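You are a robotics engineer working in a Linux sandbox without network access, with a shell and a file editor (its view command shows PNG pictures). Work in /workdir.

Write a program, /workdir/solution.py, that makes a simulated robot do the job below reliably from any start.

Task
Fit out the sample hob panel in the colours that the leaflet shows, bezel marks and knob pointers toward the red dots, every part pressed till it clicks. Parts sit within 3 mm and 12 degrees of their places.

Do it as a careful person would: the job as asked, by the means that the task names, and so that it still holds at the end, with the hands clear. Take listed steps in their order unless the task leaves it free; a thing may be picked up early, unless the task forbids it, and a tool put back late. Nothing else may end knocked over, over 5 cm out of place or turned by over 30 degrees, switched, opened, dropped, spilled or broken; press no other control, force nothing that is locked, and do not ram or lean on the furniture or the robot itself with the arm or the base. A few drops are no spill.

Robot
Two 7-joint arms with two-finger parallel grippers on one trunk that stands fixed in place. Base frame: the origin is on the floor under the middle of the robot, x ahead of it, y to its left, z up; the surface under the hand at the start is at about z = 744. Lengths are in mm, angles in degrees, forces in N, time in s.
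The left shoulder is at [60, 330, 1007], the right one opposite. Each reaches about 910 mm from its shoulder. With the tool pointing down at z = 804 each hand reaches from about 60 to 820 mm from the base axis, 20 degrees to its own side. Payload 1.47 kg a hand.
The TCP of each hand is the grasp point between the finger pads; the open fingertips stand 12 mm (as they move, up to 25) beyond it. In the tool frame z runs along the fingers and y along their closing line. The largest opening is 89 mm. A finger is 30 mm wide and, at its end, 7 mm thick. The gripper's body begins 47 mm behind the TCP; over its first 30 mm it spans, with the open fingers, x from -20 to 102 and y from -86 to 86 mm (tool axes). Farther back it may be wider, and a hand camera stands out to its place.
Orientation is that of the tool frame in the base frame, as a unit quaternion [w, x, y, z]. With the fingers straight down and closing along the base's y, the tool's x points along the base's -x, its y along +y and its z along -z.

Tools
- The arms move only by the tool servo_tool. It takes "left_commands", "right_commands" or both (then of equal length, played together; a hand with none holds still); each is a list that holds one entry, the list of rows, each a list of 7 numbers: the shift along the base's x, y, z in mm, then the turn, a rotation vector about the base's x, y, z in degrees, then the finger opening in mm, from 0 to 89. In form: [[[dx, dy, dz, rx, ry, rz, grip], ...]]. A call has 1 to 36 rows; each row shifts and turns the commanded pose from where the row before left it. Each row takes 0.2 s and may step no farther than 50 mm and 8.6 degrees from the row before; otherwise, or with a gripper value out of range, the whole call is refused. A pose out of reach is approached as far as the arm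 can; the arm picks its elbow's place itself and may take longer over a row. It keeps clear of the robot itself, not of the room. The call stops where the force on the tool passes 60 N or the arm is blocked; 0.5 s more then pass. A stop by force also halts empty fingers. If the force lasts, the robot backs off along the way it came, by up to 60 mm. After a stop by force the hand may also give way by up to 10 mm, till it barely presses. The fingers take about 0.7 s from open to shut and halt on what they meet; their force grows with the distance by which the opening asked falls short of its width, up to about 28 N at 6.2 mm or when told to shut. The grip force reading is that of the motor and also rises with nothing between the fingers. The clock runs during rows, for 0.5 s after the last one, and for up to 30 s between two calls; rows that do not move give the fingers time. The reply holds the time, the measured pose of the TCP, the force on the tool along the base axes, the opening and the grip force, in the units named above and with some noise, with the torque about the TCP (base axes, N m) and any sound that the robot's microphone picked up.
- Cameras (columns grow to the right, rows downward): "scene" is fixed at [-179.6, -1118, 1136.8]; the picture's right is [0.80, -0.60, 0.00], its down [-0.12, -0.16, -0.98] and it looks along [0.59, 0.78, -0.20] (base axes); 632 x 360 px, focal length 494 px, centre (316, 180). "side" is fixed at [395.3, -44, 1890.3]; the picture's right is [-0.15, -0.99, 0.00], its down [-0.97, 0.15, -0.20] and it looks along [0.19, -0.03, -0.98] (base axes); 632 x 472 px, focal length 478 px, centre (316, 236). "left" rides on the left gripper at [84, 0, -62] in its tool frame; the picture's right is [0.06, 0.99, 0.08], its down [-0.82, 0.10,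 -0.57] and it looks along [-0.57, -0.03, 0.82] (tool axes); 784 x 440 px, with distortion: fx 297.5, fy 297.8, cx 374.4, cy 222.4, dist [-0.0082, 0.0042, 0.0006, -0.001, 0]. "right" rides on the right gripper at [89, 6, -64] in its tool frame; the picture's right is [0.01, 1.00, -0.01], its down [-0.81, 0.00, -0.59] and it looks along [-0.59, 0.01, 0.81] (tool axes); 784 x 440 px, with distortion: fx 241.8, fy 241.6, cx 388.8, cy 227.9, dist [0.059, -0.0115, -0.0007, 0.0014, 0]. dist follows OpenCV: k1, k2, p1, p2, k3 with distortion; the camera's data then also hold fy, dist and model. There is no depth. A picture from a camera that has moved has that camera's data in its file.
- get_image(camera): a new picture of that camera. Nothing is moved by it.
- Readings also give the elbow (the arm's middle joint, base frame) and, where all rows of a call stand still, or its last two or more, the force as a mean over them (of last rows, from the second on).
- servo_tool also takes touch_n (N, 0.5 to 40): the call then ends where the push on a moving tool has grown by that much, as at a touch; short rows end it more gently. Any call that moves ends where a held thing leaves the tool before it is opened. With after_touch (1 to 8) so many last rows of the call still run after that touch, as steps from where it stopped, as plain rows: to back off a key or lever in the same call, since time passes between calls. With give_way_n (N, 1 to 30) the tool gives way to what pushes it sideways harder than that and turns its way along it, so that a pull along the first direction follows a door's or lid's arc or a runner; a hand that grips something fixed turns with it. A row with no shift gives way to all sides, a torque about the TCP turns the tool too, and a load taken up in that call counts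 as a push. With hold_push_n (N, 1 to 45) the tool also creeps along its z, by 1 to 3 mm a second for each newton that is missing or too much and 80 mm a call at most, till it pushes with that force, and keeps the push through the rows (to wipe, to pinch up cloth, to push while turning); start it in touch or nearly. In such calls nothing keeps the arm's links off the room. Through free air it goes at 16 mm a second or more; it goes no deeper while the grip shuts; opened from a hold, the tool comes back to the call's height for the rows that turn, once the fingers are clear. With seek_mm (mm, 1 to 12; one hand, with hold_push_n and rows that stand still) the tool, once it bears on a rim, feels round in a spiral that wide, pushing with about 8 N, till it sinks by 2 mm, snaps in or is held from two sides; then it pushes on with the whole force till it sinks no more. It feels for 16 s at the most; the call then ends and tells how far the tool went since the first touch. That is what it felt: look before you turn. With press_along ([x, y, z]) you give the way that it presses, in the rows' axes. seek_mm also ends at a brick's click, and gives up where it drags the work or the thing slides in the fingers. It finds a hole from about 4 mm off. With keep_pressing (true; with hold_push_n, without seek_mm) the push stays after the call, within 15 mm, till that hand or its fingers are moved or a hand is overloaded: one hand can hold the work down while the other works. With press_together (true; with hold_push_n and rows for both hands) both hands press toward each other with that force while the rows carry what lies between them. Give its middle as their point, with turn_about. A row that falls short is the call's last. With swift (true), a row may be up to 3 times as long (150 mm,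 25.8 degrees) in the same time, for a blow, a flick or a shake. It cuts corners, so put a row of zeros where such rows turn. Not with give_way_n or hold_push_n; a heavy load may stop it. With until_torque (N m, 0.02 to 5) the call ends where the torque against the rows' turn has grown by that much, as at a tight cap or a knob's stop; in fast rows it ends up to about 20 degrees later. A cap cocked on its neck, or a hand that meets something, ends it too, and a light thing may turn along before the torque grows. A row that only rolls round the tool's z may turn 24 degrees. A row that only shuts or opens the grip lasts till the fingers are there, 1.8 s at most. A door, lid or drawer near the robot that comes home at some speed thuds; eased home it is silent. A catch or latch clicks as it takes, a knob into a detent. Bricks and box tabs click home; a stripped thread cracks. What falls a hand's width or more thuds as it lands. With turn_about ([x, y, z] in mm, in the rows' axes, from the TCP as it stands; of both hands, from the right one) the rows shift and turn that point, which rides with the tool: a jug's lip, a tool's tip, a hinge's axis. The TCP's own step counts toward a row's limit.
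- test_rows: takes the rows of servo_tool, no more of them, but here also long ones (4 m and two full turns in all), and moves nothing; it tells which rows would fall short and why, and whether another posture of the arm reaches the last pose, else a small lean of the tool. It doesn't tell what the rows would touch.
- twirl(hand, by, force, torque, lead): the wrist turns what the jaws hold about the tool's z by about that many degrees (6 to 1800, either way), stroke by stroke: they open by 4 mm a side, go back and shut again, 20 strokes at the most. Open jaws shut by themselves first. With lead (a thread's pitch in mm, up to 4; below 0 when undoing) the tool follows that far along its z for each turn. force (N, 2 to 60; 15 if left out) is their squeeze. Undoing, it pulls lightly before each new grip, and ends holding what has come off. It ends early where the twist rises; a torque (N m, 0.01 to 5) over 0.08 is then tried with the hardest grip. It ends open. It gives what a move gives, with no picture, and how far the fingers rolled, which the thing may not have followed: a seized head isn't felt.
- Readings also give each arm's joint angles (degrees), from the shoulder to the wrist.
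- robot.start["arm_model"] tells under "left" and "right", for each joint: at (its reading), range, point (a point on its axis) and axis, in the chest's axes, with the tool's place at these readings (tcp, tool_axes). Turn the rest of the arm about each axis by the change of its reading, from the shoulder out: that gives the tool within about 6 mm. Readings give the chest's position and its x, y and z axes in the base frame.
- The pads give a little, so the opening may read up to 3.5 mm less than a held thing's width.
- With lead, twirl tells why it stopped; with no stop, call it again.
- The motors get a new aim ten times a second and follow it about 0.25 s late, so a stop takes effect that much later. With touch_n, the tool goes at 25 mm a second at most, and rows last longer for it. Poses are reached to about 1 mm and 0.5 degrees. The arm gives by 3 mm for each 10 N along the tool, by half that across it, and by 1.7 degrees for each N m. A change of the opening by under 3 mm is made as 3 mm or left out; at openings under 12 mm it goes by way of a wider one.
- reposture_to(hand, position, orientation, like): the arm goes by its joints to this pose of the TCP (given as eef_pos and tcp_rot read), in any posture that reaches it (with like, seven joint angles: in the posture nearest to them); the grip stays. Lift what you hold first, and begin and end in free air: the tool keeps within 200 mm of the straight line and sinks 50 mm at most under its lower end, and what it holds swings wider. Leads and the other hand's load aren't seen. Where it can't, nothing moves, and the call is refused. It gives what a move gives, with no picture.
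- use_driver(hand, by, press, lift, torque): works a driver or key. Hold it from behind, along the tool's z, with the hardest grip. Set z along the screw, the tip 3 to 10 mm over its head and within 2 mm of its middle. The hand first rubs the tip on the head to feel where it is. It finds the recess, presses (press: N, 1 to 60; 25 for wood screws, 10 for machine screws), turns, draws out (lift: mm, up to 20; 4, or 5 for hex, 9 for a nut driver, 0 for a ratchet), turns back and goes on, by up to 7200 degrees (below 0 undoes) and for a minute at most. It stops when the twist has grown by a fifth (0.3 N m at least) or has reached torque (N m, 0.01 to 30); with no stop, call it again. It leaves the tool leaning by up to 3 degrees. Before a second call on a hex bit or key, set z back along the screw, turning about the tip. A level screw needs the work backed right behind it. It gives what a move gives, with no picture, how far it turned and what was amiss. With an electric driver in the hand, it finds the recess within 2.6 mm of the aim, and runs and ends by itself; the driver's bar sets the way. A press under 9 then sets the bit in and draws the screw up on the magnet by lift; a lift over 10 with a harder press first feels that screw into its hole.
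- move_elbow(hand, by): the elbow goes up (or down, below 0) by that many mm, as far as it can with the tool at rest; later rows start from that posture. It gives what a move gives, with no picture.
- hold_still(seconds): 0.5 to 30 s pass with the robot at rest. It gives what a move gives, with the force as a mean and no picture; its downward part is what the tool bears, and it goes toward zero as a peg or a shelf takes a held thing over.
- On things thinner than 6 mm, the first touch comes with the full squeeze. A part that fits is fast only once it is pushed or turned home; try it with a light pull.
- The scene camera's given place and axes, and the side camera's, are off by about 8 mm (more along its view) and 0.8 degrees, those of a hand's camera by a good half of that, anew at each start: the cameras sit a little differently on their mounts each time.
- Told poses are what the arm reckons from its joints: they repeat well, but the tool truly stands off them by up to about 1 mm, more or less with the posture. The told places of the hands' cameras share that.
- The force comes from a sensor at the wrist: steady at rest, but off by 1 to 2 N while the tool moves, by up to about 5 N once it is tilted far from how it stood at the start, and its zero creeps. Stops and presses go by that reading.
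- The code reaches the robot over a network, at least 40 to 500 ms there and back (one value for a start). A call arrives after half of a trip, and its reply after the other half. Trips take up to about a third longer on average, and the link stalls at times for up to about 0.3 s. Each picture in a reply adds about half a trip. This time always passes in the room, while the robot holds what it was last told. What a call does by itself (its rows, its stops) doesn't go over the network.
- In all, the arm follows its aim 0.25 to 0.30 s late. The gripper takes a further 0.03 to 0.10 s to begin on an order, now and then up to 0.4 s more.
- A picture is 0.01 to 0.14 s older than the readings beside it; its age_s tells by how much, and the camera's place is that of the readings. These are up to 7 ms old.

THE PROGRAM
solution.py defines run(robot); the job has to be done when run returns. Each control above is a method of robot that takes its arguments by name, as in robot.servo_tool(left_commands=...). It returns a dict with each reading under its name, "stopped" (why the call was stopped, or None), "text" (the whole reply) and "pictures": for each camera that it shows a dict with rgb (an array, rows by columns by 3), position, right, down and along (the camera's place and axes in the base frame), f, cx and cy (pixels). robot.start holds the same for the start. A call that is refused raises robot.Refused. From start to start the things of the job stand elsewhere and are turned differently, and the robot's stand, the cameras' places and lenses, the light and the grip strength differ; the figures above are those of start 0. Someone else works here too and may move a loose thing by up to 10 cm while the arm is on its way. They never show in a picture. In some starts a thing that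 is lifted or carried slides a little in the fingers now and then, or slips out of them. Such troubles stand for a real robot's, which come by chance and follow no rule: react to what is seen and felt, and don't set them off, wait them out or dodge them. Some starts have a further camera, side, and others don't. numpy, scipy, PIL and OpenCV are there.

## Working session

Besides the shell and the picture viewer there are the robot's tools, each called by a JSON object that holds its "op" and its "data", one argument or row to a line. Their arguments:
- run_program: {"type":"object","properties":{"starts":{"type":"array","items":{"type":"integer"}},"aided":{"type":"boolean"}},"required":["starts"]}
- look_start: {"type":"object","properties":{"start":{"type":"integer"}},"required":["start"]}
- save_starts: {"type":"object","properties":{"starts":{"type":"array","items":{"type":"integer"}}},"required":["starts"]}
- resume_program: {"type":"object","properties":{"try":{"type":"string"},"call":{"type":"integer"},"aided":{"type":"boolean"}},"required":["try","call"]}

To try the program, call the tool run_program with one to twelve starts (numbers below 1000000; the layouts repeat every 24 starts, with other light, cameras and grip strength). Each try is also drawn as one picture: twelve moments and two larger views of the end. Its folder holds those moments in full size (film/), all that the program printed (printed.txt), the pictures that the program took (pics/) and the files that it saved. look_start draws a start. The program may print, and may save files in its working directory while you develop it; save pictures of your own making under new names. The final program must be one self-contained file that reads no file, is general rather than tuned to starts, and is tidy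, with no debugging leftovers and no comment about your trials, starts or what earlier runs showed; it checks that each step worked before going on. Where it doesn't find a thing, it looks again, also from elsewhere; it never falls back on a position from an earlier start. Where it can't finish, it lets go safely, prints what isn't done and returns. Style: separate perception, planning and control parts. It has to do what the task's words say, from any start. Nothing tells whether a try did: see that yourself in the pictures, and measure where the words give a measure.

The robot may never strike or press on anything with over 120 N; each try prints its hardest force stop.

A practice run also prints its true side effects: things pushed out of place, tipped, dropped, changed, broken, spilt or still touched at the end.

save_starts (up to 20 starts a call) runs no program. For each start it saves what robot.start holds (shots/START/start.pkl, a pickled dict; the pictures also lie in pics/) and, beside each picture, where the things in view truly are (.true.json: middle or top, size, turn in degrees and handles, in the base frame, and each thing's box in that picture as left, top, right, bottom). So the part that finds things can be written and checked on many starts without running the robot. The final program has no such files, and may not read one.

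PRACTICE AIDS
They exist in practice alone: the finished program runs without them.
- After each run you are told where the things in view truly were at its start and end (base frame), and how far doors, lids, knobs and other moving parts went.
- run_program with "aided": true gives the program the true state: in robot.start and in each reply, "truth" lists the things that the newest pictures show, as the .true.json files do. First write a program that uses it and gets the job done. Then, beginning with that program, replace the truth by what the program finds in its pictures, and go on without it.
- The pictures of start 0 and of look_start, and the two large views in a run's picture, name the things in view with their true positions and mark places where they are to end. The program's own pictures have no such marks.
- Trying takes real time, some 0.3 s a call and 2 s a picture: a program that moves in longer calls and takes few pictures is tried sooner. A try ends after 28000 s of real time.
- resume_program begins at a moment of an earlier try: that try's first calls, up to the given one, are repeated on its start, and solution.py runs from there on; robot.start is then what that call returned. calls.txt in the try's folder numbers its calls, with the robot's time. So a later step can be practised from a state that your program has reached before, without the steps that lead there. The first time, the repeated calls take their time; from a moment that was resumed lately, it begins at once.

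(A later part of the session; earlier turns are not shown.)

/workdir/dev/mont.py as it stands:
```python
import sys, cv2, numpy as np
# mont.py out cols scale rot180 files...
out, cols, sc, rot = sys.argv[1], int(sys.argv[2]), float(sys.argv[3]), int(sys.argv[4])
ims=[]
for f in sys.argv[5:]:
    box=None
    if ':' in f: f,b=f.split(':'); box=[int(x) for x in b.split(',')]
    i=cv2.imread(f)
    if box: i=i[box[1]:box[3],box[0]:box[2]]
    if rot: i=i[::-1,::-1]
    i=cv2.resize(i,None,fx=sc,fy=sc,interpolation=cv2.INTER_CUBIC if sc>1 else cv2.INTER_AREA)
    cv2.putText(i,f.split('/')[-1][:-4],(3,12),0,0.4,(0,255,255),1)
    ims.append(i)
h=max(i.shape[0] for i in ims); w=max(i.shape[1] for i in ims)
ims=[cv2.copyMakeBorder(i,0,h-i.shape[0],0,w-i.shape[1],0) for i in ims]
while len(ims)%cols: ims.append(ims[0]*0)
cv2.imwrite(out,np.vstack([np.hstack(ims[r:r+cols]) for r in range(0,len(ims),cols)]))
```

View /workdir/view/a.png

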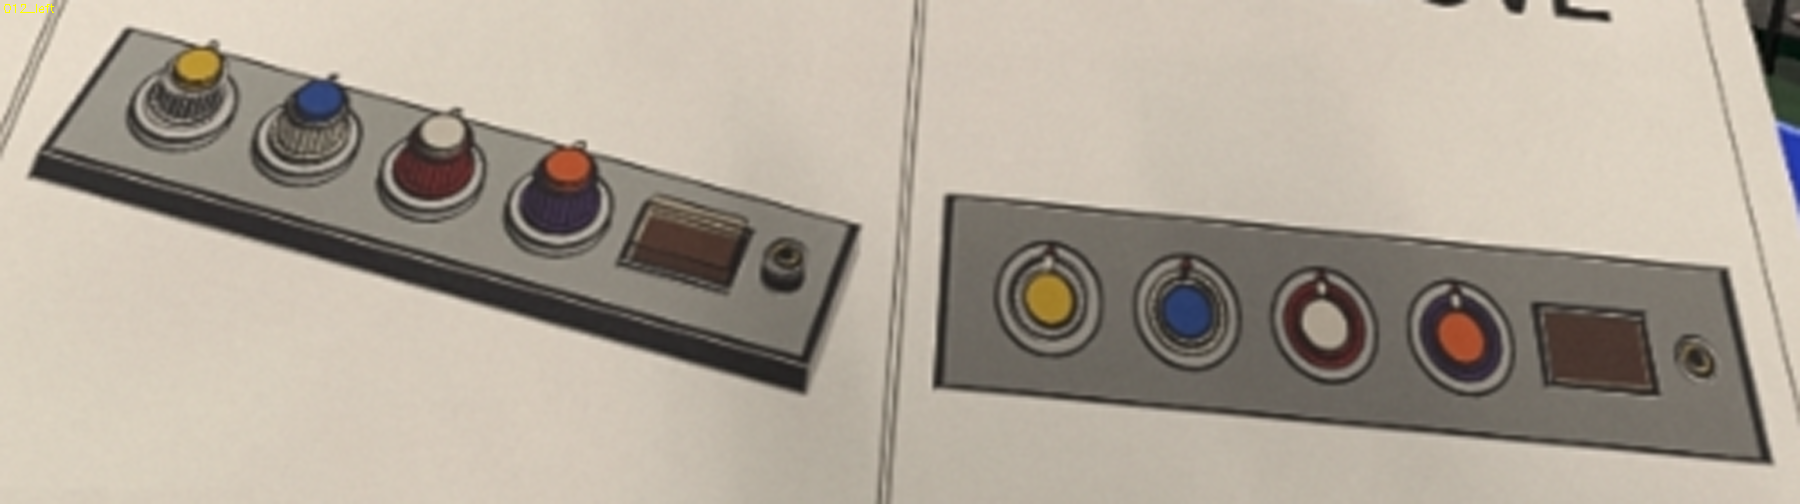

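View /workdir/view/b.png

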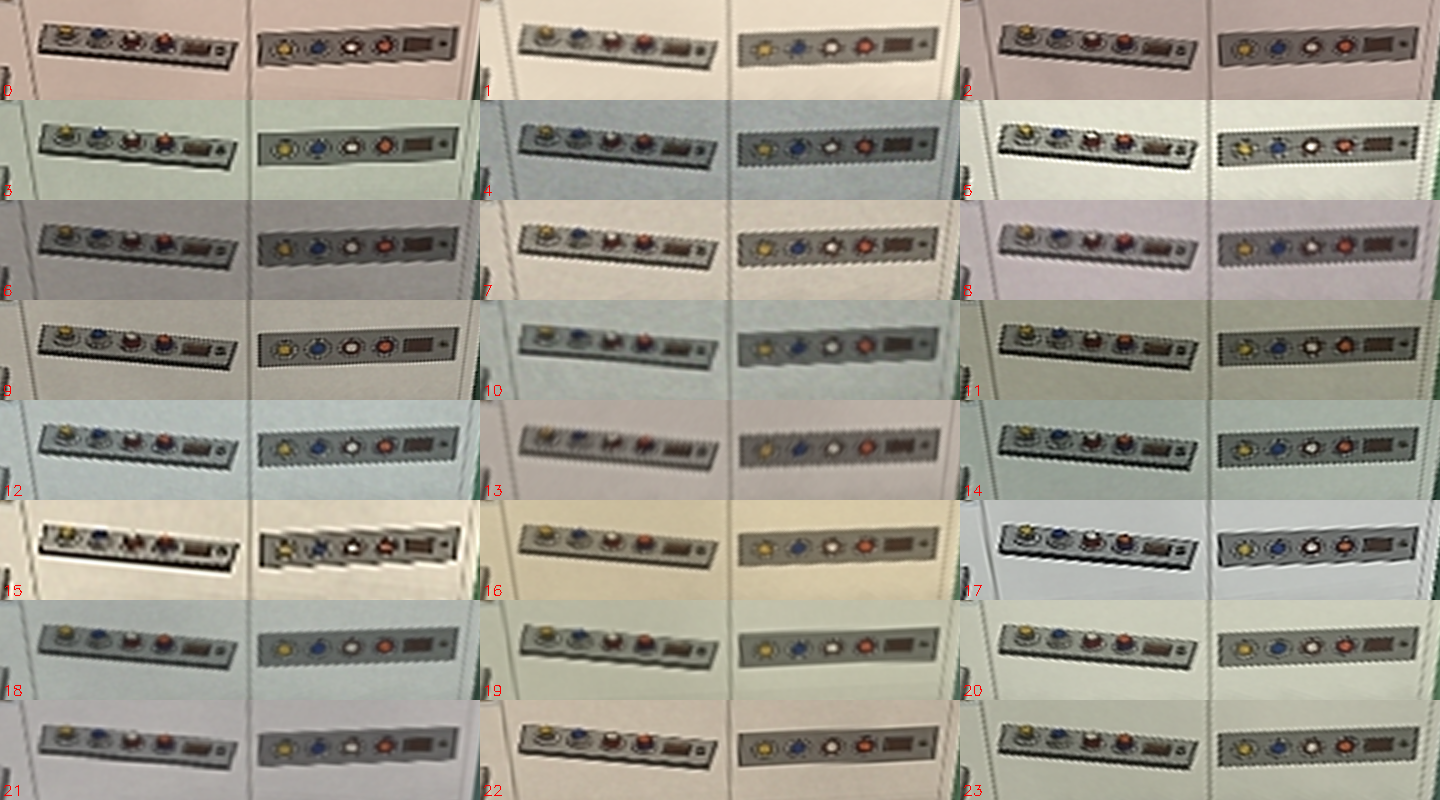

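```bash
cd /workdir
cat > dev/geo.py <<'E'
import math
import cv2
import numpy as np
from scipy.spatial.transform import Rotation

SHOULDER = {"left": np.array([60.0, 330.0]), "right": np.array([60.0, -330.0])}
SIDE = {"left": 1.0, "right": -1.0}
OPEN = 89.0
def wrap(a): return (a + 180.0) % 360.0 - 180.0
def heading(v): return math.degrees(math.atan2(v[1], v[0]))
def rot(axis, a): return Rotation.from_euler(axis, a, degrees=True).as_matrix()
def tool_axes(yaw, lean=0.0):
    """yaw: heading of tool x (the camera side); lean tips the fingers toward that heading"""
    return rot("z", yaw) @ rot("y", -lean) @ np.diag([1.0, -1.0, -1.0])
def tip_length(gap):
    return 12.0 + math.sqrt(55.0 ** 2 - (35.47 - (88.9 - gap) / 2) ** 2) - 42.04

import pickle
COUNT = [0]
class Arm:
    def __init__(s, robot, name):
        s.robot, s.name = robot, name
        s.take(robot.start); s.grip = OPEN if s.gap > 85 else (0 if robot.start[name + '_grip_force'] > 8 else s.gap)
        s.sync()
    def sync(s):
        s.aim_p, s.aim_R = s.p.copy(), s.R.copy()
    def take(s, r):
        s.r = r; n = s.name
        q = r[n + '_tcp_rot']
        s.p = np.array(r[n + '_eef_pos']); s.R = Rotation.from_quat([q[1], q[2], q[3], q[0]]).as_matrix(); s.gap = r[n + '_finger_gap']
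        s.F = np.array(r[n + '_contact_force']); s.q = r[n + '_joint angles']
    def azimuth(s, p): return heading(np.asarray(p)[:2] - SHOULDER[s.name])
    def play(s, rows, **kw):
        rows = [[float(x) for x in w] for w in rows]
        r = s.robot.servo_tool(**{s.name + '_commands': [rows]}, **kw)
        for w in rows:
            s.aim_p = s.aim_p + w[:3]; s.aim_R = Rotation.from_rotvec(w[3:6], degrees=True).as_matrix() @ s.aim_R
        s.grip = rows[-1][6]
        s.take(r)
        std = ('t:', 'left_', 'right_', 'chest', 'left joints', 'right joints')
        extra = [l for l in r['text'].split('\n') if not l.startswith(std)]
        print(s.name[0], 't', r['t'], 'p', s.p, 'e', (s.p - s.aim_p).round(1), Rotation.from_matrix(s.R @ s.aim_R.T).as_rotvec(degrees=True).round(1), 'F', s.F, 'T', r[s.name + '_wrist_torque'], 'gap', s.gap, r[s.name + '_grip_force'], 'q', np.round(s.q).astype(int), kw, r['stopped'], extra)
        if r['stopped'] or np.linalg.norm(s.p - s.aim_p) > 3 and np.linalg.norm(s.F) < 4: s.sync()
        return r
    def stance(s):
        yaw = heading(s.aim_R[:, 1]) + 90
        lean = math.degrees(math.atan2(s.aim_R[2, 0], -s.aim_R[2, 2]))
        j7 = SIDE[s.name] * s.q[6]
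        return j7 + wrap(yaw - s.azimuth(s.aim_p) - j7), lean
    def go(s, p, yaw=None, lean=None, grip=None, step=40, **kw):
        p = np.array(p, float)
        r0, l0 = s.stance()
        if yaw is None: r1 = r0 + wrap(s.azimuth(s.aim_p) - s.azimuth(p))
        else: r1 = wrap(yaw - s.azimuth(p))
        l1 = l0 if lean is None else lean
        g = s.grip if grip is None else grip
        n = int(max(1, np.ceil(np.linalg.norm(p - s.aim_p) / step)))
        while True:
            rows = []; pp, RR = s.aim_p, s.aim_R
            for k in range(1, n + 1):
                t = k / n; pk = s.aim_p + t * (p - s.aim_p)
                Rk = tool_axes(s.azimuth(pk) + r0 + t * (r1 - r0), l0 + t * (l1 - l0))
                rows.append([*(pk - pp), *Rotation.from_matrix(Rk @ RR.T).as_rotvec(degrees=True), g]); pp, RR = pk, Rk
            if max(np.linalg.norm(w[3:6]) for w in rows) < 8.4: break
            n += 1
        for i in range(0, n, 36):
            r = s.play(rows[i:i + 36], **kw)
        return r
    def look(s, tag=''):
        r = s.robot.get_image(camera=s.name)
        COUNT[0] += 1
        pickle.dump(dict(tag=tag, hand=s.name, pic=r['pictures'][s.name], truth=r.get('truth'), p=s.p, R=s.R, gap=s.gap, q=s.q), open('log%03d.pkl' % COUNT[0], 'wb'))
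        print('look', COUNT[0], tag)
        return r
E
cat dev/geo.py > solution.py; cat >> solution.py <<'E'
def run(robot):
    A = {n: Arm(robot, n) for n in SIDE}
    def park(a):
        sd = SIDE[a.name]
        a.go([330, sd * 560, 1030], -sd * 30, 0)
    park(A['right'])
    for n in ('left', 'right'):
        a = A[n]; sd = SIDE[n]
        for y in (100, 320, 540, 760):
            a.go([560, sd * y, 1020], -sd * 90, 15); a.look('survey')
        park(a)
E
```

```text
(no output)
```

{"op": "run_program", "data": {
  "starts": [0,25,50,75],
  "aided": true
}}

```text
start 0: the program ran to its end; ended at 34 s after 19 calls; force stops 0; side effects: none; picture: runs/004_start0/film.png
truly, at the start (base frame, mm): knob bezel middle [619.0, 202.0, 749.0], turned -166.0 degrees; knob bezel middle [754.0, -365.0, 749.0], turned 163.0 degrees; knob bezel middle [775.0, 14.0, 749.0], turned -65.0 degrees; knob bezel middle [732.0, 380.0, 749.0], turned 136.0 degrees; hob knob middle [546.0, -368.0, 758.0], turned 71.0 degrees; hob knob middle [404.0, -131.0, 758.0], turned 174.0 degrees; hob knob middle [577.0, -513.0, 758.0], turned -67.0 degrees; hob knob middle [650.0, -334.0, 758.0], turned 147.0 degrees; centre cap middle [613.0, 350.0, 751.0], turned -36.0 degrees; centre cap middle [795.0, 136.0, 751.0], turned -118.0 degrees; centre cap middle [718.0, -156.0, 751.0], turned -110.0 degrees; centre cap middle [524.0, -98.0, 751.0], turned 146.0 degrees; timer lens middle [494.0, 183.0, 752.0], turned -106.0 degrees; spark key middle [433.0, -295.0, 753.0], turned 142.0 degrees
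truly, at the end (base frame, mm): knob bezel middle [619.0, 202.0, 749.0], turned -166.0 degrees; knob bezel middle [754.0, -365.0, 749.0], turned 163.0 degrees; knob bezel middle [775.0, 14.0, 749.0], turned -65.0 degrees; knob bezel middle [732.0, 380.0, 749.0], turned 136.0 degrees; hob knob middle [546.0, -368.0, 758.0], turned 71.0 degrees; hob knob middle [404.0, -131.0, 758.0], turned 174.0 degrees; hob knob middle [577.0, -513.0, 758.0], turned -67.0 degrees; hob knob middle [650.0, -334.0, 758.0], turned 147.0 degrees; centre cap middle [613.0, 350.0, 751.0], turned -36.0 degrees; centre cap middle [795.0, 136.0, 751.0], turned -118.0 degrees; centre cap middle [718.0, -156.0, 751.0], turned -110.0 degrees; centre cap middle [524.0, -98.0, 751.0], turned 146.0 degrees; timer lens middle [494.0, 183.0, 752.0], turned -106.0 degrees; spark key middle [433.0, -295.0, 753.0], turned 142.0 degrees
r t 4.7 p [ 329.2 -560.1 1029. ] e [-0.8 -0.1 -1. ] [ 0.3  0.2 -0.2] F [-0.2 -0.2  0.4] T [0.03, -0.01, 0.0] gap 88.8 0.1 q [  9 -33 -40 129 -20  78 -51] {} None []
l t 7.9 p [ 560.2  100.3 1020.8] e [0.2 0.3 0.8] [-0.   0.1  0.3] F [0.7 0.2 0.8] T [0.02, 0.1, -0.02] gap 88.8 0.1 q [ 66  16 -54  97  29  72 -84] {} None []
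look 1 survey
l t 10.2 p [ 560.4  321.1 1020.1] e [0.4 1.1 0.1] [-0.   0.1  0.1] F [0.4 0.5 0.2] T [-0.04, 0.08, -0.02] gap 88.8 0.1 q [  52   11  -63  102   25   77 -107] {} None []
look 2 survey
l t 13.2 p [ 561.3  539.9 1020.6] e [ 1.3 -0.1  0.6] [-0.1  0.2 -0. ] F [ 0.5  0.  -0.3] T [0.0, 0.07, -0.02] gap 88.8 0.1 q [  15   30  -60   82   37   94 -135] {} None []
look 3 survey
l t 15.4 p [ 560.4  706.8 1020. ] e [  0.4 -53.2   0. ] [-0.   0.2  1. ] F [ 0.7 -0.2  0. ] T [0.03, 0.1, -0.02] gap 88.8 0.1 q [ -33   58  -43   25   47  115 -135] {} None ['left hand out of reach, approached as far as the arm can: row 5 (row 5: the arm is stretched; short by 17.0 mm and 0.0 degrees)']
look 4 survey
l t 18.4 p [ 330.1  559.5 1029.8] e [ 0.1 -0.5 -0.2] [ 0.1 -0.3 -0.3] F [0.5 0.  0. ] T [0.0, 0.08, 0.0] gap 88.8 0.1 q [  69   47 -129  128   35   87 -104] {} None []
r t 22.4 p [ 559.6 -100.5 1019.9] e [-0.4 -0.5 -0.1] [ 0.  -0.1  0.2] F [-0.1  0.1 -0.1] T [0.01, 0.0, 0.0] gap 88.8 0.0 q [ 42  11 -25  98  20  68 -80] {} None []
look 5 survey
r t 25.4 p [ 559.7 -318.7 1019.6] e [-0.3  1.3 -0.4] [ 0.2 -0.1 -0.2] F [0.  0.1 0. ] T [0.01, 0.0, 0.01] gap 88.8 0.1 q [  26    6  -33  103   19   74 -102] {} None []
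look 6 survey
r t 27.7 p [ 559.6 -539.6 1018.4] e [-0.4  0.4 -1.6] [ 0.1 -0.2  0.1] F [-0.1  0.2 -0.1] T [-0.02, -0.01, 0.0] gap 88.8 0.0 q [   5   24  -44   83   28   89 -130] {} None []
look 7 survey
r t 30.1 p [ 558.6 -711.5 1018.4] e [-1.4 48.5 -1.6] [ 0.  -0.2 -0.5] F [-0.5  0.5 -0.1] T [-0.02, -0.08, -0.01] gap 88.8 0.1 q [ -36   58  -34   22   40  114 -134] {} None ['right hand out of reach, approached as far as the arm can: row 5 (row 5: the arm is stretched; short by 11.0 mm and 0.0 degrees)']
look 8 survey
r t 33.8 p [ 328.8 -560.6 1029.7] e [-1.2 -0.6 -0.3] [-0.  -0.4  0.5] F [ 0.  -0.3  0.1] T [0.04, 0.02, 0.01] gap 88.8 0.0 q [  9 -33 -39 130 -21  78 -52] {} None []

start 25: the program ran to its end; ended at 35 s after 19 calls; force stops 0; side effects: none; picture: runs/004_start25/film.png
truly, at the start (base frame, mm): knob bezel middle [485.0, 520.0, 743.0], turned 1.0 degrees; knob bezel middle [604.0, 345.0, 743.0], turned 74.0 degrees; knob bezel middle [667.0, 494.0, 743.0], turned 78.0 degrees; knob bezel middle [724.0, 406.0, 743.0], turned -79.0 degrees; hob knob middle [718.0, 51.0, 751.0], turned -136.0 degrees; hob knob middle [498.0, -17.0, 751.0], turned 119.0 degrees; hob knob middle [459.0, -278.0, 751.0], turned -5.0 degrees; hob knob middle [796.0, 4.0, 751.0], turned 158.0 degrees; centre cap middle [776.0, -118.0, 744.0], turned -114.0 degrees; centre cap middle [450.0, 294.0, 744.0], turned 40.0 degrees; centre cap middle [799.0, 292.0, 744.0], turned -114.0 degrees; centre cap middle [794.0, -245.0, 744.0], turned 74.0 degrees; timer lens middle [746.0, 156.0, 746.0], turned -178.0 degrees; spark key middle [617.0, -410.0, 747.0], turned -33.0 degrees
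truly, at the end (base frame, mm): knob bezel middle [485.0, 520.0, 743.0], turned 1.0 degrees; knob bezel middle [604.0, 345.0, 743.0], turned 74.0 degrees; knob bezel middle [667.0, 494.0, 743.0], turned 78.0 degrees; knob bezel middle [724.0, 406.0, 743.0], turned -79.0 degrees; hob knob middle [718.0, 51.0, 751.0], turned -136.0 degrees; hob knob middle [498.0, -17.0, 751.0], turned 119.0 degrees; hob knob middle [459.0, -278.0, 751.0], turned -5.0 degrees; hob knob middle [796.0, 4.0, 751.0], turned 158.0 degrees; centre cap middle [776.0, -118.0, 744.0], turned -114.0 degrees; centre cap middle [450.0, 294.0, 744.0], turned 40.0 degrees; centre cap middle [799.0, 292.0, 744.0], turned -114.0 degrees; centre cap middle [794.0, -245.0, 744.0], turned 74.0 degrees; timer lens middle [746.0, 156.0, 746.0], turned -178.0 degrees; spark key middle [617.0, -410.0, 747.0], turned -33.0 degrees
r t 4.8 p [ 330.1 -559.9 1030.6] e [0.1 0.1 0.6] [ 0.3 -0.2  0.1] F [-0.1  0.2  0. ] T [-0.04, -0.01, 0.0] gap 88.8 0.0 q [-45 -24   4 130   2  74 -72] {} None []
l t 12.2 p [ 561.6   98.1 1021.4] e [ 1.6 -1.9  1.4] [-0.1  0.2  0.3] F [ 0.3 -0.2 -0.2] T [0.02, 0.04, -0.01] gap 88.8 0.1 q [-15  13  38  98   7  67 -70] {} None []
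look 1 survey
l t 14.2 p [ 560.6  318.6 1021.4] e [ 0.6 -1.4  1.4] [-0.3 -0.2 -0.1] F [ 0.1 -0.3  0. ] T [0.03, 0.02, 0.0] gap 88.8 0.0 q [-31   5  27 103  13  73 -98] {} None []
look 2 survey
l t 16.1 p [ 561.3  538.7 1021.6] e [ 1.3 -1.3  1.6] [-0.3 -0.1  0.2] F [ 0.3 -0.3 -0.1] T [0.01, 0.04, 0.0] gap 88.8 0.1 q [ -46   20   22   84    7   84 -116] {} None []
look 3 survey
l t 17.9 p [ 560.6  710.3 1021.3] e [  0.6 -49.7   1.3] [ 0.1 -0.3  0.9] F [ 0.2  0.  -0.2] T [0.0, 0.04, 0.0] gap 88.8 0.2 q [ -46   55   16   24   -1  110 -125] {} None ['left hand out of reach, approached as far as the arm can: row 5 (row 5: the arm is stretched; short by 13.0 mm and 0.0 degrees)']
look 4 survey
l t 20.7 p [ 329.4  558.5 1029.8] e [-0.6 -1.5 -0.2] [ 0.1 -0.  -0. ] F [ 0.3 -0.1  0.2] T [0.02, 0.04, 0.0] gap 88.8 0.0 q [-59 -26  16 130   7  75 -77] {} None []
r t 24.7 p [ 560.8 -101.3 1019.9] e [ 0.8 -1.3 -0.1] [-0.  -0.1 -0.3] F [-0.2  0.3 -0.2] T [-0.03, -0.03, -0.01] gap 88.8 0.0 q [ -9  11  31  99   9  66 -72] {} None []
look 5 survey
r t 27.4 p [ 560.8 -319.2 1019.7] e [ 0.8  0.8 -0.3] [ 0.1 -0.   0.2] F [-0.3  0.3 -0.2] T [-0.02, -0.04, -0.01] gap 88.8 0.0 q [-24   5  20 103  14  74 -99] {} None []
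look 6 survey
r t 29.3 p [ 560.9 -539.6 1020. ] e [0.9 0.4 0. ] [ 0.3 -0.   0.2] F [0.2 0.4 0. ] T [-0.06, 0.02, 0.01] gap 88.8 0.1 q [ -41   19   15   84    9   84 -118] {} None []
look 7 survey
r t 31.2 p [ 559.5 -710.1 1018.7] e [-0.5 49.9 -1.3] [ 0.   0.  -0.8] F [-0.6  0.4 -0.3] T [-0.04, -0.05, -0.02] gap 88.8 0.0 q [ -44   60   11   16    3  113 -126] {} None ['right hand out of reach, approached as far as the arm can: row 5 (row 5: the arm is stretched; short by 13.0 mm and 0.0 degrees)']
look 8 survey
r t 34.8 p [ 330.2 -559.9 1029.9] e [ 0.2  0.1 -0.1] [0.1 0.  0. ] F [ 0.   0.1 -0.2] T [-0.01, 0.0, 0.0] gap 88.8 0.0 q [-50 -24   8 130   4  74 -74] {} None []

start 50: the program ran to its end; ended at 40 s after 19 calls; force stops 0; side effects: none; picture: runs/004_start50/film.png
truly, at the start (base frame, mm): knob bezel middle [415.0, 333.0, 737.0], turned 83.0 degrees; knob bezel middle [738.0, 168.0, 737.0], turned -110.0 degrees; knob bezel middle [716.0, -87.0, 737.0], turned 139.0 degrees; knob bezel middle [447.0, -6.0, 737.0], turned 77.0 degrees; hob knob middle [661.0, -248.0, 746.0], turned 172.0 degrees; hob knob middle [584.0, -310.0, 746.0], turned 48.0 degrees; hob knob middle [696.0, -441.0, 746.0], turned -11.0 degrees; hob knob middle [664.0, -139.0, 746.0], turned -47.0 degrees; centre cap middle [497.0, 146.0, 739.0], turned 84.0 degrees; centre cap middle [675.0, 98.0, 739.0], turned -68.0 degrees; centre cap middle [779.0, -260.0, 739.0], turned 97.0 degrees; centre cap middle [744.0, 312.0, 739.0], turned 33.0 degrees; timer lens middle [587.0, 303.0, 740.0], turned -37.0 degrees; spark key middle [364.0, -184.0, 741.0], turned 23.0 degrees
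truly, at the end (base frame, mm): knob bezel middle [415.0, 333.0, 737.0], turned 83.0 degrees; knob bezel middle [738.0, 168.0, 737.0], turned -110.0 degrees; knob bezel middle [716.0, -87.0, 737.0], turned 139.0 degrees; knob bezel middle [447.0, -6.0, 737.0], turned 77.0 degrees; hob knob middle [661.0, -248.0, 746.0], turned 172.0 degrees; hob knob middle [584.0, -310.0, 746.0], turned 48.0 degrees; hob knob middle [696.0, -441.0, 746.0], turned -11.0 degrees; hob knob middle [664.0, -139.0, 746.0], turned -47.0 degrees; centre cap middle [497.0, 146.0, 739.0], turned 84.0 degrees; centre cap middle [675.0, 98.0, 739.0], turned -68.0 degrees; centre cap middle [779.0, -260.0, 739.0], turned 97.0 degrees; centre cap middle [744.0, 312.0, 739.0], turned 33.0 degrees; timer lens middle [587.0, 303.0, 740.0], turned -37.0 degrees; spark key middle [364.0, -184.0, 741.0], turned 23.0 degrees
r t 4.6 p [ 329.2 -560.  1029.3] e [-0.8  0.  -0.7] [ 0.1 -0.2 -0.2] F [0.1 0.1 0. ] T [-0.03, 0.01, 0.01] gap 88.8 0.0 q [  8 -33 -38 130 -20  78 -51] {} None []
l t 8.1 p [ 560.   100.  1020.6] e [0.  0.  0.6] [ 0.1 -0.1 -0.1] F [-0.1  0.1 -0.1] T [0.0, -0.02, -0.01] gap 88.8 0.1 q [ 66  15 -53  97  28  72 -85] {} None []
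look 1 survey
l t 10.9 p [ 559.5  319.1 1020.1] e [-0.5 -0.9  0.1] [ 0.  -0.2 -0.3] F [ 0.1  0.  -0.1] T [0.0, 0.01, -0.01] gap 88.8 0.2 q [  52   10  -62  103   24   76 -106] {} None []
look 2 survey
l t 14.0 p [ 560.   540.7 1021.1] e [0.  0.7 1.1] [ 0.  -0.  -0.2] F [ 0.1  0.  -0.2] T [0.0, 0.02, -0.01] gap 88.8 0.1 q [  15   30  -60   82   36   93 -135] {} None []
look 3 survey
l t 17.9 p [ 558.3  709.6 1018.5] e [ -1.7 -50.4  -1.5] [0.1 0.  0.1] F [ 0.   0.  -0.2] T [0.0, -0.01, 0.0] gap 88.8 0.0 q [ -36   54  -23   29   30  110 -134] {} None ['left hand out of reach, approached as far as the arm can: row 5 (row 5: the arm is stretched; short by 14.0 mm and 0.0 degrees)']
look 4 survey
l t 22.1 p [ 330.6  559.7 1030.4] e [ 0.6 -0.3  0.4] [ 0.1 -0.   0.1] F [ 0.  -0.1 -0.1] T [0.03, 0.0, 0.0] gap 88.8 0.0 q [-11 -27 -24 130 -11  75 -60] {} None []
r t 26.5 p [ 559.4 -100.2 1020. ] e [-0.6 -0.2  0. ] [0.1 0.  0. ] F [-0.1  0.1  0. ] T [-0.03, -0.03, 0.01] gap 88.8 0.1 q [ 42  11 -25  98  20  69 -80] {} None []
look 5 survey
r t 29.4 p [ 559.5 -321.  1020.3] e [-0.5 -1.   0.3] [-0.   0.  -0.2] F [0.1 0.2 0.3] T [-0.06, 0.0, 0.01] gap 88.8 0.1 q [  26    6  -33  103   19   75 -102] {} None []
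look 6 survey
r t 32.2 p [ 559.7 -540.4 1019.6] e [-0.3 -0.4 -0.4] [ 0.1 -0.   0. ] F [-0.1  0.2  0.1] T [-0.03, -0.02, 0.02] gap 88.8 0.0 q [   5   24  -44   83   28   89 -130] {} None []
look 7 survey
r t 35.2 p [ 557.4 -712.3 1018.4] e [-2.6 47.7 -1.6] [ 0.   0.  -0.7] F [-0.2  0.   0. ] T [-0.01, -0.03, 0.01] gap 88.8 0.0 q [ -36   58  -34   22   40  114 -134] {} None ['right hand out of reach, approached as far as the arm can: row 5 (row 5: the arm is stretched; short by 13.0 mm and 0.0 degrees)']
look 8 survey
r t 39.5 p [ 331.1 -557.9 1030.3] e [1.1 2.1 0.3] [-0.2  0.2  0.1] F [ 0.  -0.1  0. ] T [0.0, 0.0, 0.01] gap 88.8 0.1 q [ 10 -33 -39 129 -21  79 -50] {} None []

start 75: the program ran to its end; ended at 32 s after 19 calls; force stops 0; side effects: none; picture: runs/004_start75/film.png
truly, at the start (base frame, mm): knob bezel middle [732.0, 268.0, 741.0], turned 155.0 degrees; knob bezel middle [623.0, 540.0, 741.0], turned -58.0 degrees; knob bezel middle [710.0, 402.0, 741.0], turned 149.0 degrees; knob bezel middle [698.0, 81.0, 741.0], turned -64.0 degrees; hob knob middle [700.0, -167.0, 750.0], turned -19.0 degrees; hob knob middle [719.0, -105.0, 750.0], turned 2.0 degrees; hob knob middle [713.0, -265.0, 750.0], turned -97.0 degrees; hob knob middle [485.0, -170.0, 750.0], turned -126.0 degrees; centre cap middle [558.0, -263.0, 743.0], turned -114.0 degrees; centre cap middle [784.0, -1.0, 743.0], turned -169.0 degrees; centre cap middle [862.0, -294.0, 743.0], turned -178.0 degrees; centre cap middle [467.0, 54.0, 743.0], turned -164.0 degrees; timer lens middle [432.0, 224.0, 744.0], turned 155.0 degrees; spark key middle [501.0, -3.0, 745.0], turned 130.0 degrees
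truly, at the end (base frame, mm): knob bezel middle [732.0, 268.0, 741.0], turned 155.0 degrees; knob bezel middle [623.0, 540.0, 741.0], turned -58.0 degrees; knob bezel middle [710.0, 402.0, 741.0], turned 149.0 degrees; knob bezel middle [698.0, 81.0, 741.0], turned -64.0 degrees; hob knob middle [700.0, -167.0, 750.0], turned -19.0 degrees; hob knob middle [719.0, -105.0, 750.0], turned 2.0 degrees; hob knob middle [713.0, -265.0, 750.0], turned -97.0 degrees; hob knob middle [485.0, -170.0, 750.0], turned -126.0 degrees; centre cap middle [558.0, -263.0, 743.0], turned -114.0 degrees; centre cap middle [784.0, -1.0, 743.0], turned -169.0 degrees; centre cap middle [862.0, -294.0, 743.0], turned -178.0 degrees; centre cap middle [467.0, 54.0, 743.0], turned -164.0 degrees; timer lens middle [432.0, 224.0, 744.0], turned 155.0 degrees; spark key middle [501.0, -3.0, 745.0], turned 130.0 degrees
r t 5.8 p [ 329.1 -561.7 1030.2] e [-0.9 -1.7  0.2] [-0.1 -0.1  0. ] F [0.1 0.  0.2] T [0.0, 0.04, 0.0] gap 88.8 0.1 q [-11 -27 -24 130 -11  75 -60] {} None []
l t 8.9 p [ 560.7   99.8 1019.4] e [ 0.7 -0.2 -0.6] [ 0.2  0.3 -0.2] F [0.1 0.2 0. ] T [-0.04, 0.0, 0.0] gap 88.8 0.0 q [ 66  16 -54  97  29  72 -85] {} None []
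look 1 survey
l t 10.8 p [ 559.8  319.7 1019.7] e [-0.2 -0.3 -0.3] [-0.1 -0.  -0.3] F [0.  0.2 0.1] T [-0.04, -0.02, 0.01] gap 88.8 0.1 q [  53   10  -63  103   25   77 -107] {} None []
look 2 survey
l t 12.8 p [ 560.4  539.9 1019.2] e [ 0.4 -0.1 -0.8] [-0.1  0.1 -0.2] F [-0.2 -0.6 -0.7] T [0.05, -0.02, 0.01] gap 88.8 0.0 q [  14   30  -59   82   36   93 -135] {} None []
look 3 survey
l t 14.7 p [ 558.8  709.8 1019.4] e [ -1.2 -50.2  -0.6] [-0.   0.   0.8] F [0.2 0.7 0.2] T [-0.05, 0.01, -0.01] gap 88.8 0.1 q [ -35   59  -43   21   48  116 -134] {} None ['left hand out of reach, approached as far as the arm can: row 5 (row 5: the arm is stretched; short by 15.0 mm and 0.0 degrees)']
look 4 survey
l t 17.4 p [ 330.5  559.  1030.5] e [ 0.5 -1.   0.5] [ 0.2 -0.3 -0.1] F [ 0.1 -0.2  0. ] T [0.03, 0.04, -0.01] gap 88.8 0.1 q [  73   43 -131  128   32   84 -100] {} None []
r t 21.5 p [ 559.4 -102.2 1019.9] e [-0.6 -2.2 -0.1] [-0.2  0.   0. ] F [-0.1  0.1  0. ] T [0.0, -0.01, 0.01] gap 88.8 0.0 q [ 21  10  -2  98  16  68 -76] {} None []
look 5 survey
r t 23.6 p [ 559.8 -322.6 1020.4] e [-0.2 -2.6  0.4] [ 0.2 -0.1 -0.2] F [ 0.   0.2 -0.3] T [-0.01, -0.01, 0.02] gap 88.8 0.0 q [   6    5  -13  103   17   74 -101] {} None []
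look 6 survey
r t 26.4 p [ 560.5 -540.7 1019.5] e [ 0.5 -0.7 -0.5] [ 0.1 -0.   0. ] F [-0.1  0.   0.1] T [0.01, -0.01, 0.01] gap 88.8 0.1 q [ -12   20  -21   83   20   86 -125] {} None []
look 7 survey
r t 29.1 p [ 558.  -711.1 1018.7] e [-2.  48.9 -1.3] [-0.2  0.1 -0.6] F [0.1 0.1 0.3] T [-0.01, 0.0, 0.02] gap 88.8 0.0 q [ -37   54  -18   28   26  110 -132] {} None ['right hand out of reach, approached as far as the arm can: row 5 (row 5: the arm is stretched; short by 14.0 mm and 0.0 degrees)']
look 8 survey
r t 31.8 p [ 329.8 -560.4 1029.9] e [-0.2 -0.4 -0.1] [-0.3 -0.3  0. ] F [0.1 0.1 0. ] T [-0.01, 0.02, 0.0] gap 88.8 0.0 q [-17 -26 -19 130  -9  74 -62] {} None []
```

```bash
cd /workdir; cat > dev/cam.py <<'E'
import numpy as np, cv2, pickle, glob
class View:
    def __init__(s, pic):
        s.rgb = np.ascontiguousarray(pic['rgb']); s.pos = np.array(pic['position'], float)
        u, _, vt = np.linalg.svd(np.column_stack([pic['right'], pic['down'], pic['along']])); s.R = u @ vt
        s.f = np.array([pic['f'], pic.get('fy', pic['f'])]); s.c = np.array([pic['cx'], pic['cy']]); s.dist = np.array(pic.get('dist', np.zeros(5)))
    def project(s, P):
        q = (np.asarray(P, float) - s.pos) @ s.R
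        z = np.maximum(q[..., 2], 1e-3)
        x, y = np.clip(q[..., 0] / z, -9, 9), np.clip(q[..., 1] / z, -9, 9)
        r2 = np.minimum(x * x + y * y, 4.0); k1, k2, p1, p2, k3 = s.dist
        g = 1 + r2 * (k1 + r2 * (k2 + r2 * k3))
        return np.stack([x * g + 2 * p1 * x * y + p2 * (r2 + 2 * x * x), y * g + p1 * (r2 + 2 * y * y) + 2 * p2 * x * y], -1) * s.f + s.c
    def sample(s, P):
        uv = s.project(P).astype(np.float32)
        return cv2.remap(s.rgb, uv[..., 0], uv[..., 1], cv2.INTER_LINEAR)
def logs(d): return [pickle.load(open(f, 'rb')) for f in sorted(glob.glob(d + '/log*.pkl'))]
E
python3 - <<'E'
import sys; sys.path.insert(0,'dev')
from cam import *
import json
L=logs('runs/004_start25')
ims=[l['pic']['rgb'][...,::-1] for l in L]
cv2.imwrite('view/a.png',np.vstack([np.hstack([ims[i],ims[i+4]]) for i in range(3)]))
for i in range(24):
    s=pickle.load(open(f'shots/{i}/start.pkl','rb'))
    for c in ('left','right'):
        p=s['pictures'][c]
        if i<6 or p['model']!='radial': print(i,c,p['model'],p['f'],p['cx'],p['cy'],p['dist'],(p['position']-s[c+'_eef_pos']).round(0),p['along'].round(2))
E
```

```text
0 left radial 297.5 374.4 222.4 [-0.0082  0.0042  0.0006 -0.001   0.    ] [-83.  -1.  62.] [ 0.57 -0.03 -0.82]
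0 right radial 241.8 388.8 227.9 [ 0.059  -0.0115 -0.0007  0.0014  0.    ] [-89.   7.  64.] [ 0.59  0.01 -0.81]
1 left radial 240.8 406.2 226.4 [ 0.0243  0.0037  0.0007 -0.0025  0.    ] [-88.   1.  65.] [ 0.52  0.03 -0.85]
1 right radial 281.7 391.5 229.6 [ 0.0495 -0.0109 -0.0003  0.0005  0.    ] [-91.   3.  63.] [ 0.53  0.   -0.85]
2 left radial 279.8 406.6 216.4 [ 0.0652 -0.0078  0.0002  0.0017  0.    ] [-87.   2.  64.] [ 0.53  0.06 -0.85]
2 right radial 293.6 413.9 210.1 [ 0.0317 -0.0076  0.0005  0.001   0.    ] [-90.   0.  62.] [ 0.56 -0.02 -0.83]
3 left radial 229.9 387.5 217.8 [ 0.0392 -0.0044  0.0005  0.0003  0.    ] [-88.  -5.  60.] [ 0.55 -0.06 -0.83]
3 right radial 292.6 401.1 215.0 [ 0.0203 -0.0179 -0.0012 -0.0009  0.    ] [-85.   4.  62.] [ 0.5   0.01 -0.86]
4 left radial 225.1 415.5 219.3 [0.0314 0.0078 0.0002 0.0013 0.    ] [-87.  -2.  65.] [ 0.44 -0.05 -0.9 ]
4 right radial 268.9 398.7 219.2 [ 0.0635 -0.0055 -0.0007 -0.0009  0.    ] [-93.   7.  64.] [ 0.52  0.03 -0.86]
5 left radial 281.5 403.3 224.7 [-0.0078 -0.0076 -0.0001 -0.      0.    ] [-86.   3.  63.] [ 0.5  -0.07 -0.86]
5 right radial 279.8 413.0 215.2 [ 0.0514 -0.0133 -0.0002 -0.0009  0.    ] [-92.   5.  62.] [ 0.57  0.05 -0.82]
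```

View /workdir/view/a.png

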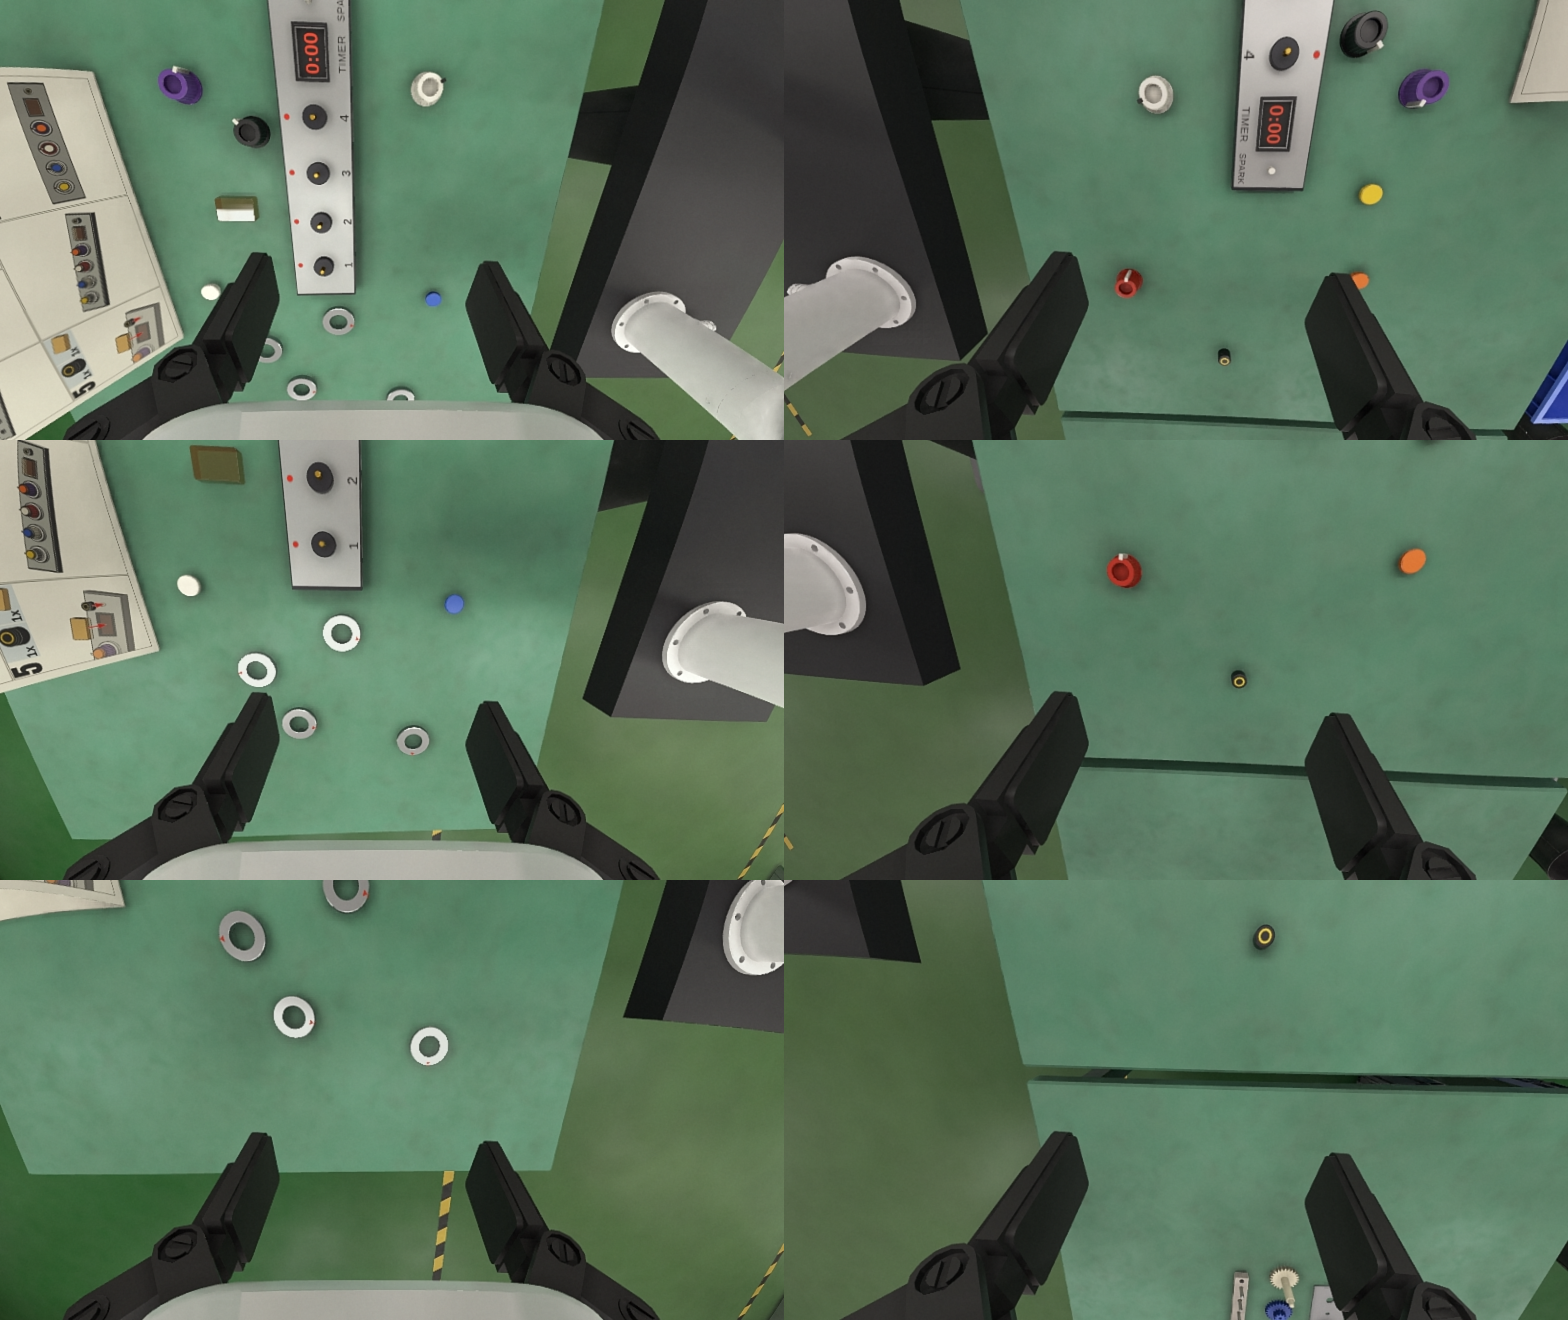

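```bash
cd /workdir; python3 - <<'E'
s=open('dev/geo.py').read()
s=s.replace("import pickle\n","import pickle, builtins\ndef print(*a):\n    with open('trace.txt', 'a') as f: builtins.print(*a, file=f)\n")
open('dev/geo.py','w').write(s)
E
cat dev/geo.py > solution.py; cat >> solution.py <<'E'
def run(robot):
    A = {n: Arm(robot, n) for n in SIDE}
    def park(a):
        sd = SIDE[a.name]
        a.go([330, sd * 560, 1030], sd * 40, 0)
    park(A['right'])
    for n in ('left', 'right'):
        a = A[n]; sd = SIDE[n]
        c = np.array([605, 0 if n == 'left' else -50, 920.])
        az = a.azimuth(c)
        for ro in (-140, -90, -45, 0, 45, 90, 140):
            a.go(c, az + sd * ro, 0); a.look('cal')
        for ro in (140, 70, 0, -70, -140):
            a.go(c - [0, 0, 75], az + sd * ro, 0); a.look('cal')
        a.go(c + [-30, 0, 0], 0, 25); a.look('cal')
        a.go(c + [-30, sd * 130, -50], 0, 25); a.look('cal')
        a.go(c + [-30, -sd * 100, -50], 0, 25); a.look('cal')
        a.go(c + [-30, 0, 80], 0, 25); a.look('cal')
        a.go([480, sd * 20 - 0, 900], 180, 0)
        a.go([480, sd * 20, 800], 180, -20); a.look('low')
        a.go([450, sd * 20, 830], -sd * 60, 0)
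        for g in (89, 70, 55, 40, 25, 0):
            a.play([[0, 0, 0, 0, 0, 0, g]]); a.look('gap')
            if g in (89, 55, 25, 0):
                a.go([450, sd * 20, 744 + tip_length(g) + 6])
                a.play([[0, 0, -1, 0, 0, 0, g]] * 15, touch_n=3)
                a.go([450, sd * 20, 830])
        a.play([[0, 0, 0, 0, 0, 0, 89]])
        a.go([450, sd * 20, 900])
        for x, y in ([(494, 183), (613, 350)] if n == 'left' else [(404, -131), (433, -295), (577, -513)]):
            az = a.azimuth([x, y])
            for ro in (-100, -20, 60):
                u = np.array([math.cos(math.radians(az + ro)), math.sin(math.radians(az + ro)), 0])
                a.go(np.array([x, y, 860.]) - 30 * u, az + ro, 0)
                a.go(np.array([x, y, 815.]) - 30 * u, az + ro, 0); a.look('part')
                a.go(np.array([x, y, 860.]) - 30 * u, az + ro, 0)
        park(a)
E
```

```text
(no output)
```

{"op": "run_program", "data": {
  "starts": [0],
  "aided": true
}}

```text
start 0: the program ran to its end; ended at 268 s after 187 calls; force stops 0; side effects: none; picture: runs/005_start0/film.png
truly, at the start (base frame, mm): knob bezel middle [619.0, 202.0, 749.0], turned -166.0 degrees; knob bezel middle [754.0, -365.0, 749.0], turned 163.0 degrees; knob bezel middle [775.0, 14.0, 749.0], turned -65.0 degrees; knob bezel middle [732.0, 380.0, 749.0], turned 136.0 degrees; hob knob middle [546.0, -368.0, 758.0], turned 71.0 degrees; hob knob middle [404.0, -131.0, 758.0], turned 174.0 degrees; hob knob middle [577.0, -513.0, 758.0], turned -67.0 degrees; hob knob middle [650.0, -334.0, 758.0], turned 147.0 degrees; centre cap middle [613.0, 350.0, 751.0], turned -36.0 degrees; centre cap middle [795.0, 136.0, 751.0], turned -118.0 degrees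; centre cap middle [718.0, -156.0, 751.0], turned -110.0 degrees; centre cap middle [524.0, -98.0, 751.0], turned 146.0 degrees; timer lens middle [494.0, 183.0, 752.0], turned -106.0 degrees; spark key middle [433.0, -295.0, 753.0], turned 142.0 degrees
truly, at the end (base frame, mm): knob bezel middle [619.0, 202.0, 749.0], turned -166.0 degrees; knob bezel middle [754.0, -365.0, 749.0], turned 163.0 degrees; knob bezel middle [775.0, 14.0, 749.0], turned -65.0 degrees; knob bezel middle [732.0, 380.0, 749.0], turned 136.0 degrees; hob knob middle [546.0, -368.0, 758.0], turned 71.0 degrees; hob knob middle [404.0, -131.0, 758.0], turned 174.0 degrees; hob knob middle [577.0, -513.0, 758.0], turned -67.0 degrees; hob knob middle [650.0, -334.0, 758.0], turned 147.0 degrees; centre cap middle [613.0, 350.0, 751.0], turned -36.0 degrees; centre cap middle [795.0, 136.0, 751.0], turned -118.0 degrees; centre cap middle [718.0, -156.0, 751.0], turned -110.0 degrees; centre cap middle [524.0, -98.0, 751.0], turned 146.0 degrees; timer lens middle [494.0, 183.0, 752.0], turned -106.0 degrees; spark key middle [433.0, -295.0, 753.0], turned 142.0 degrees
```

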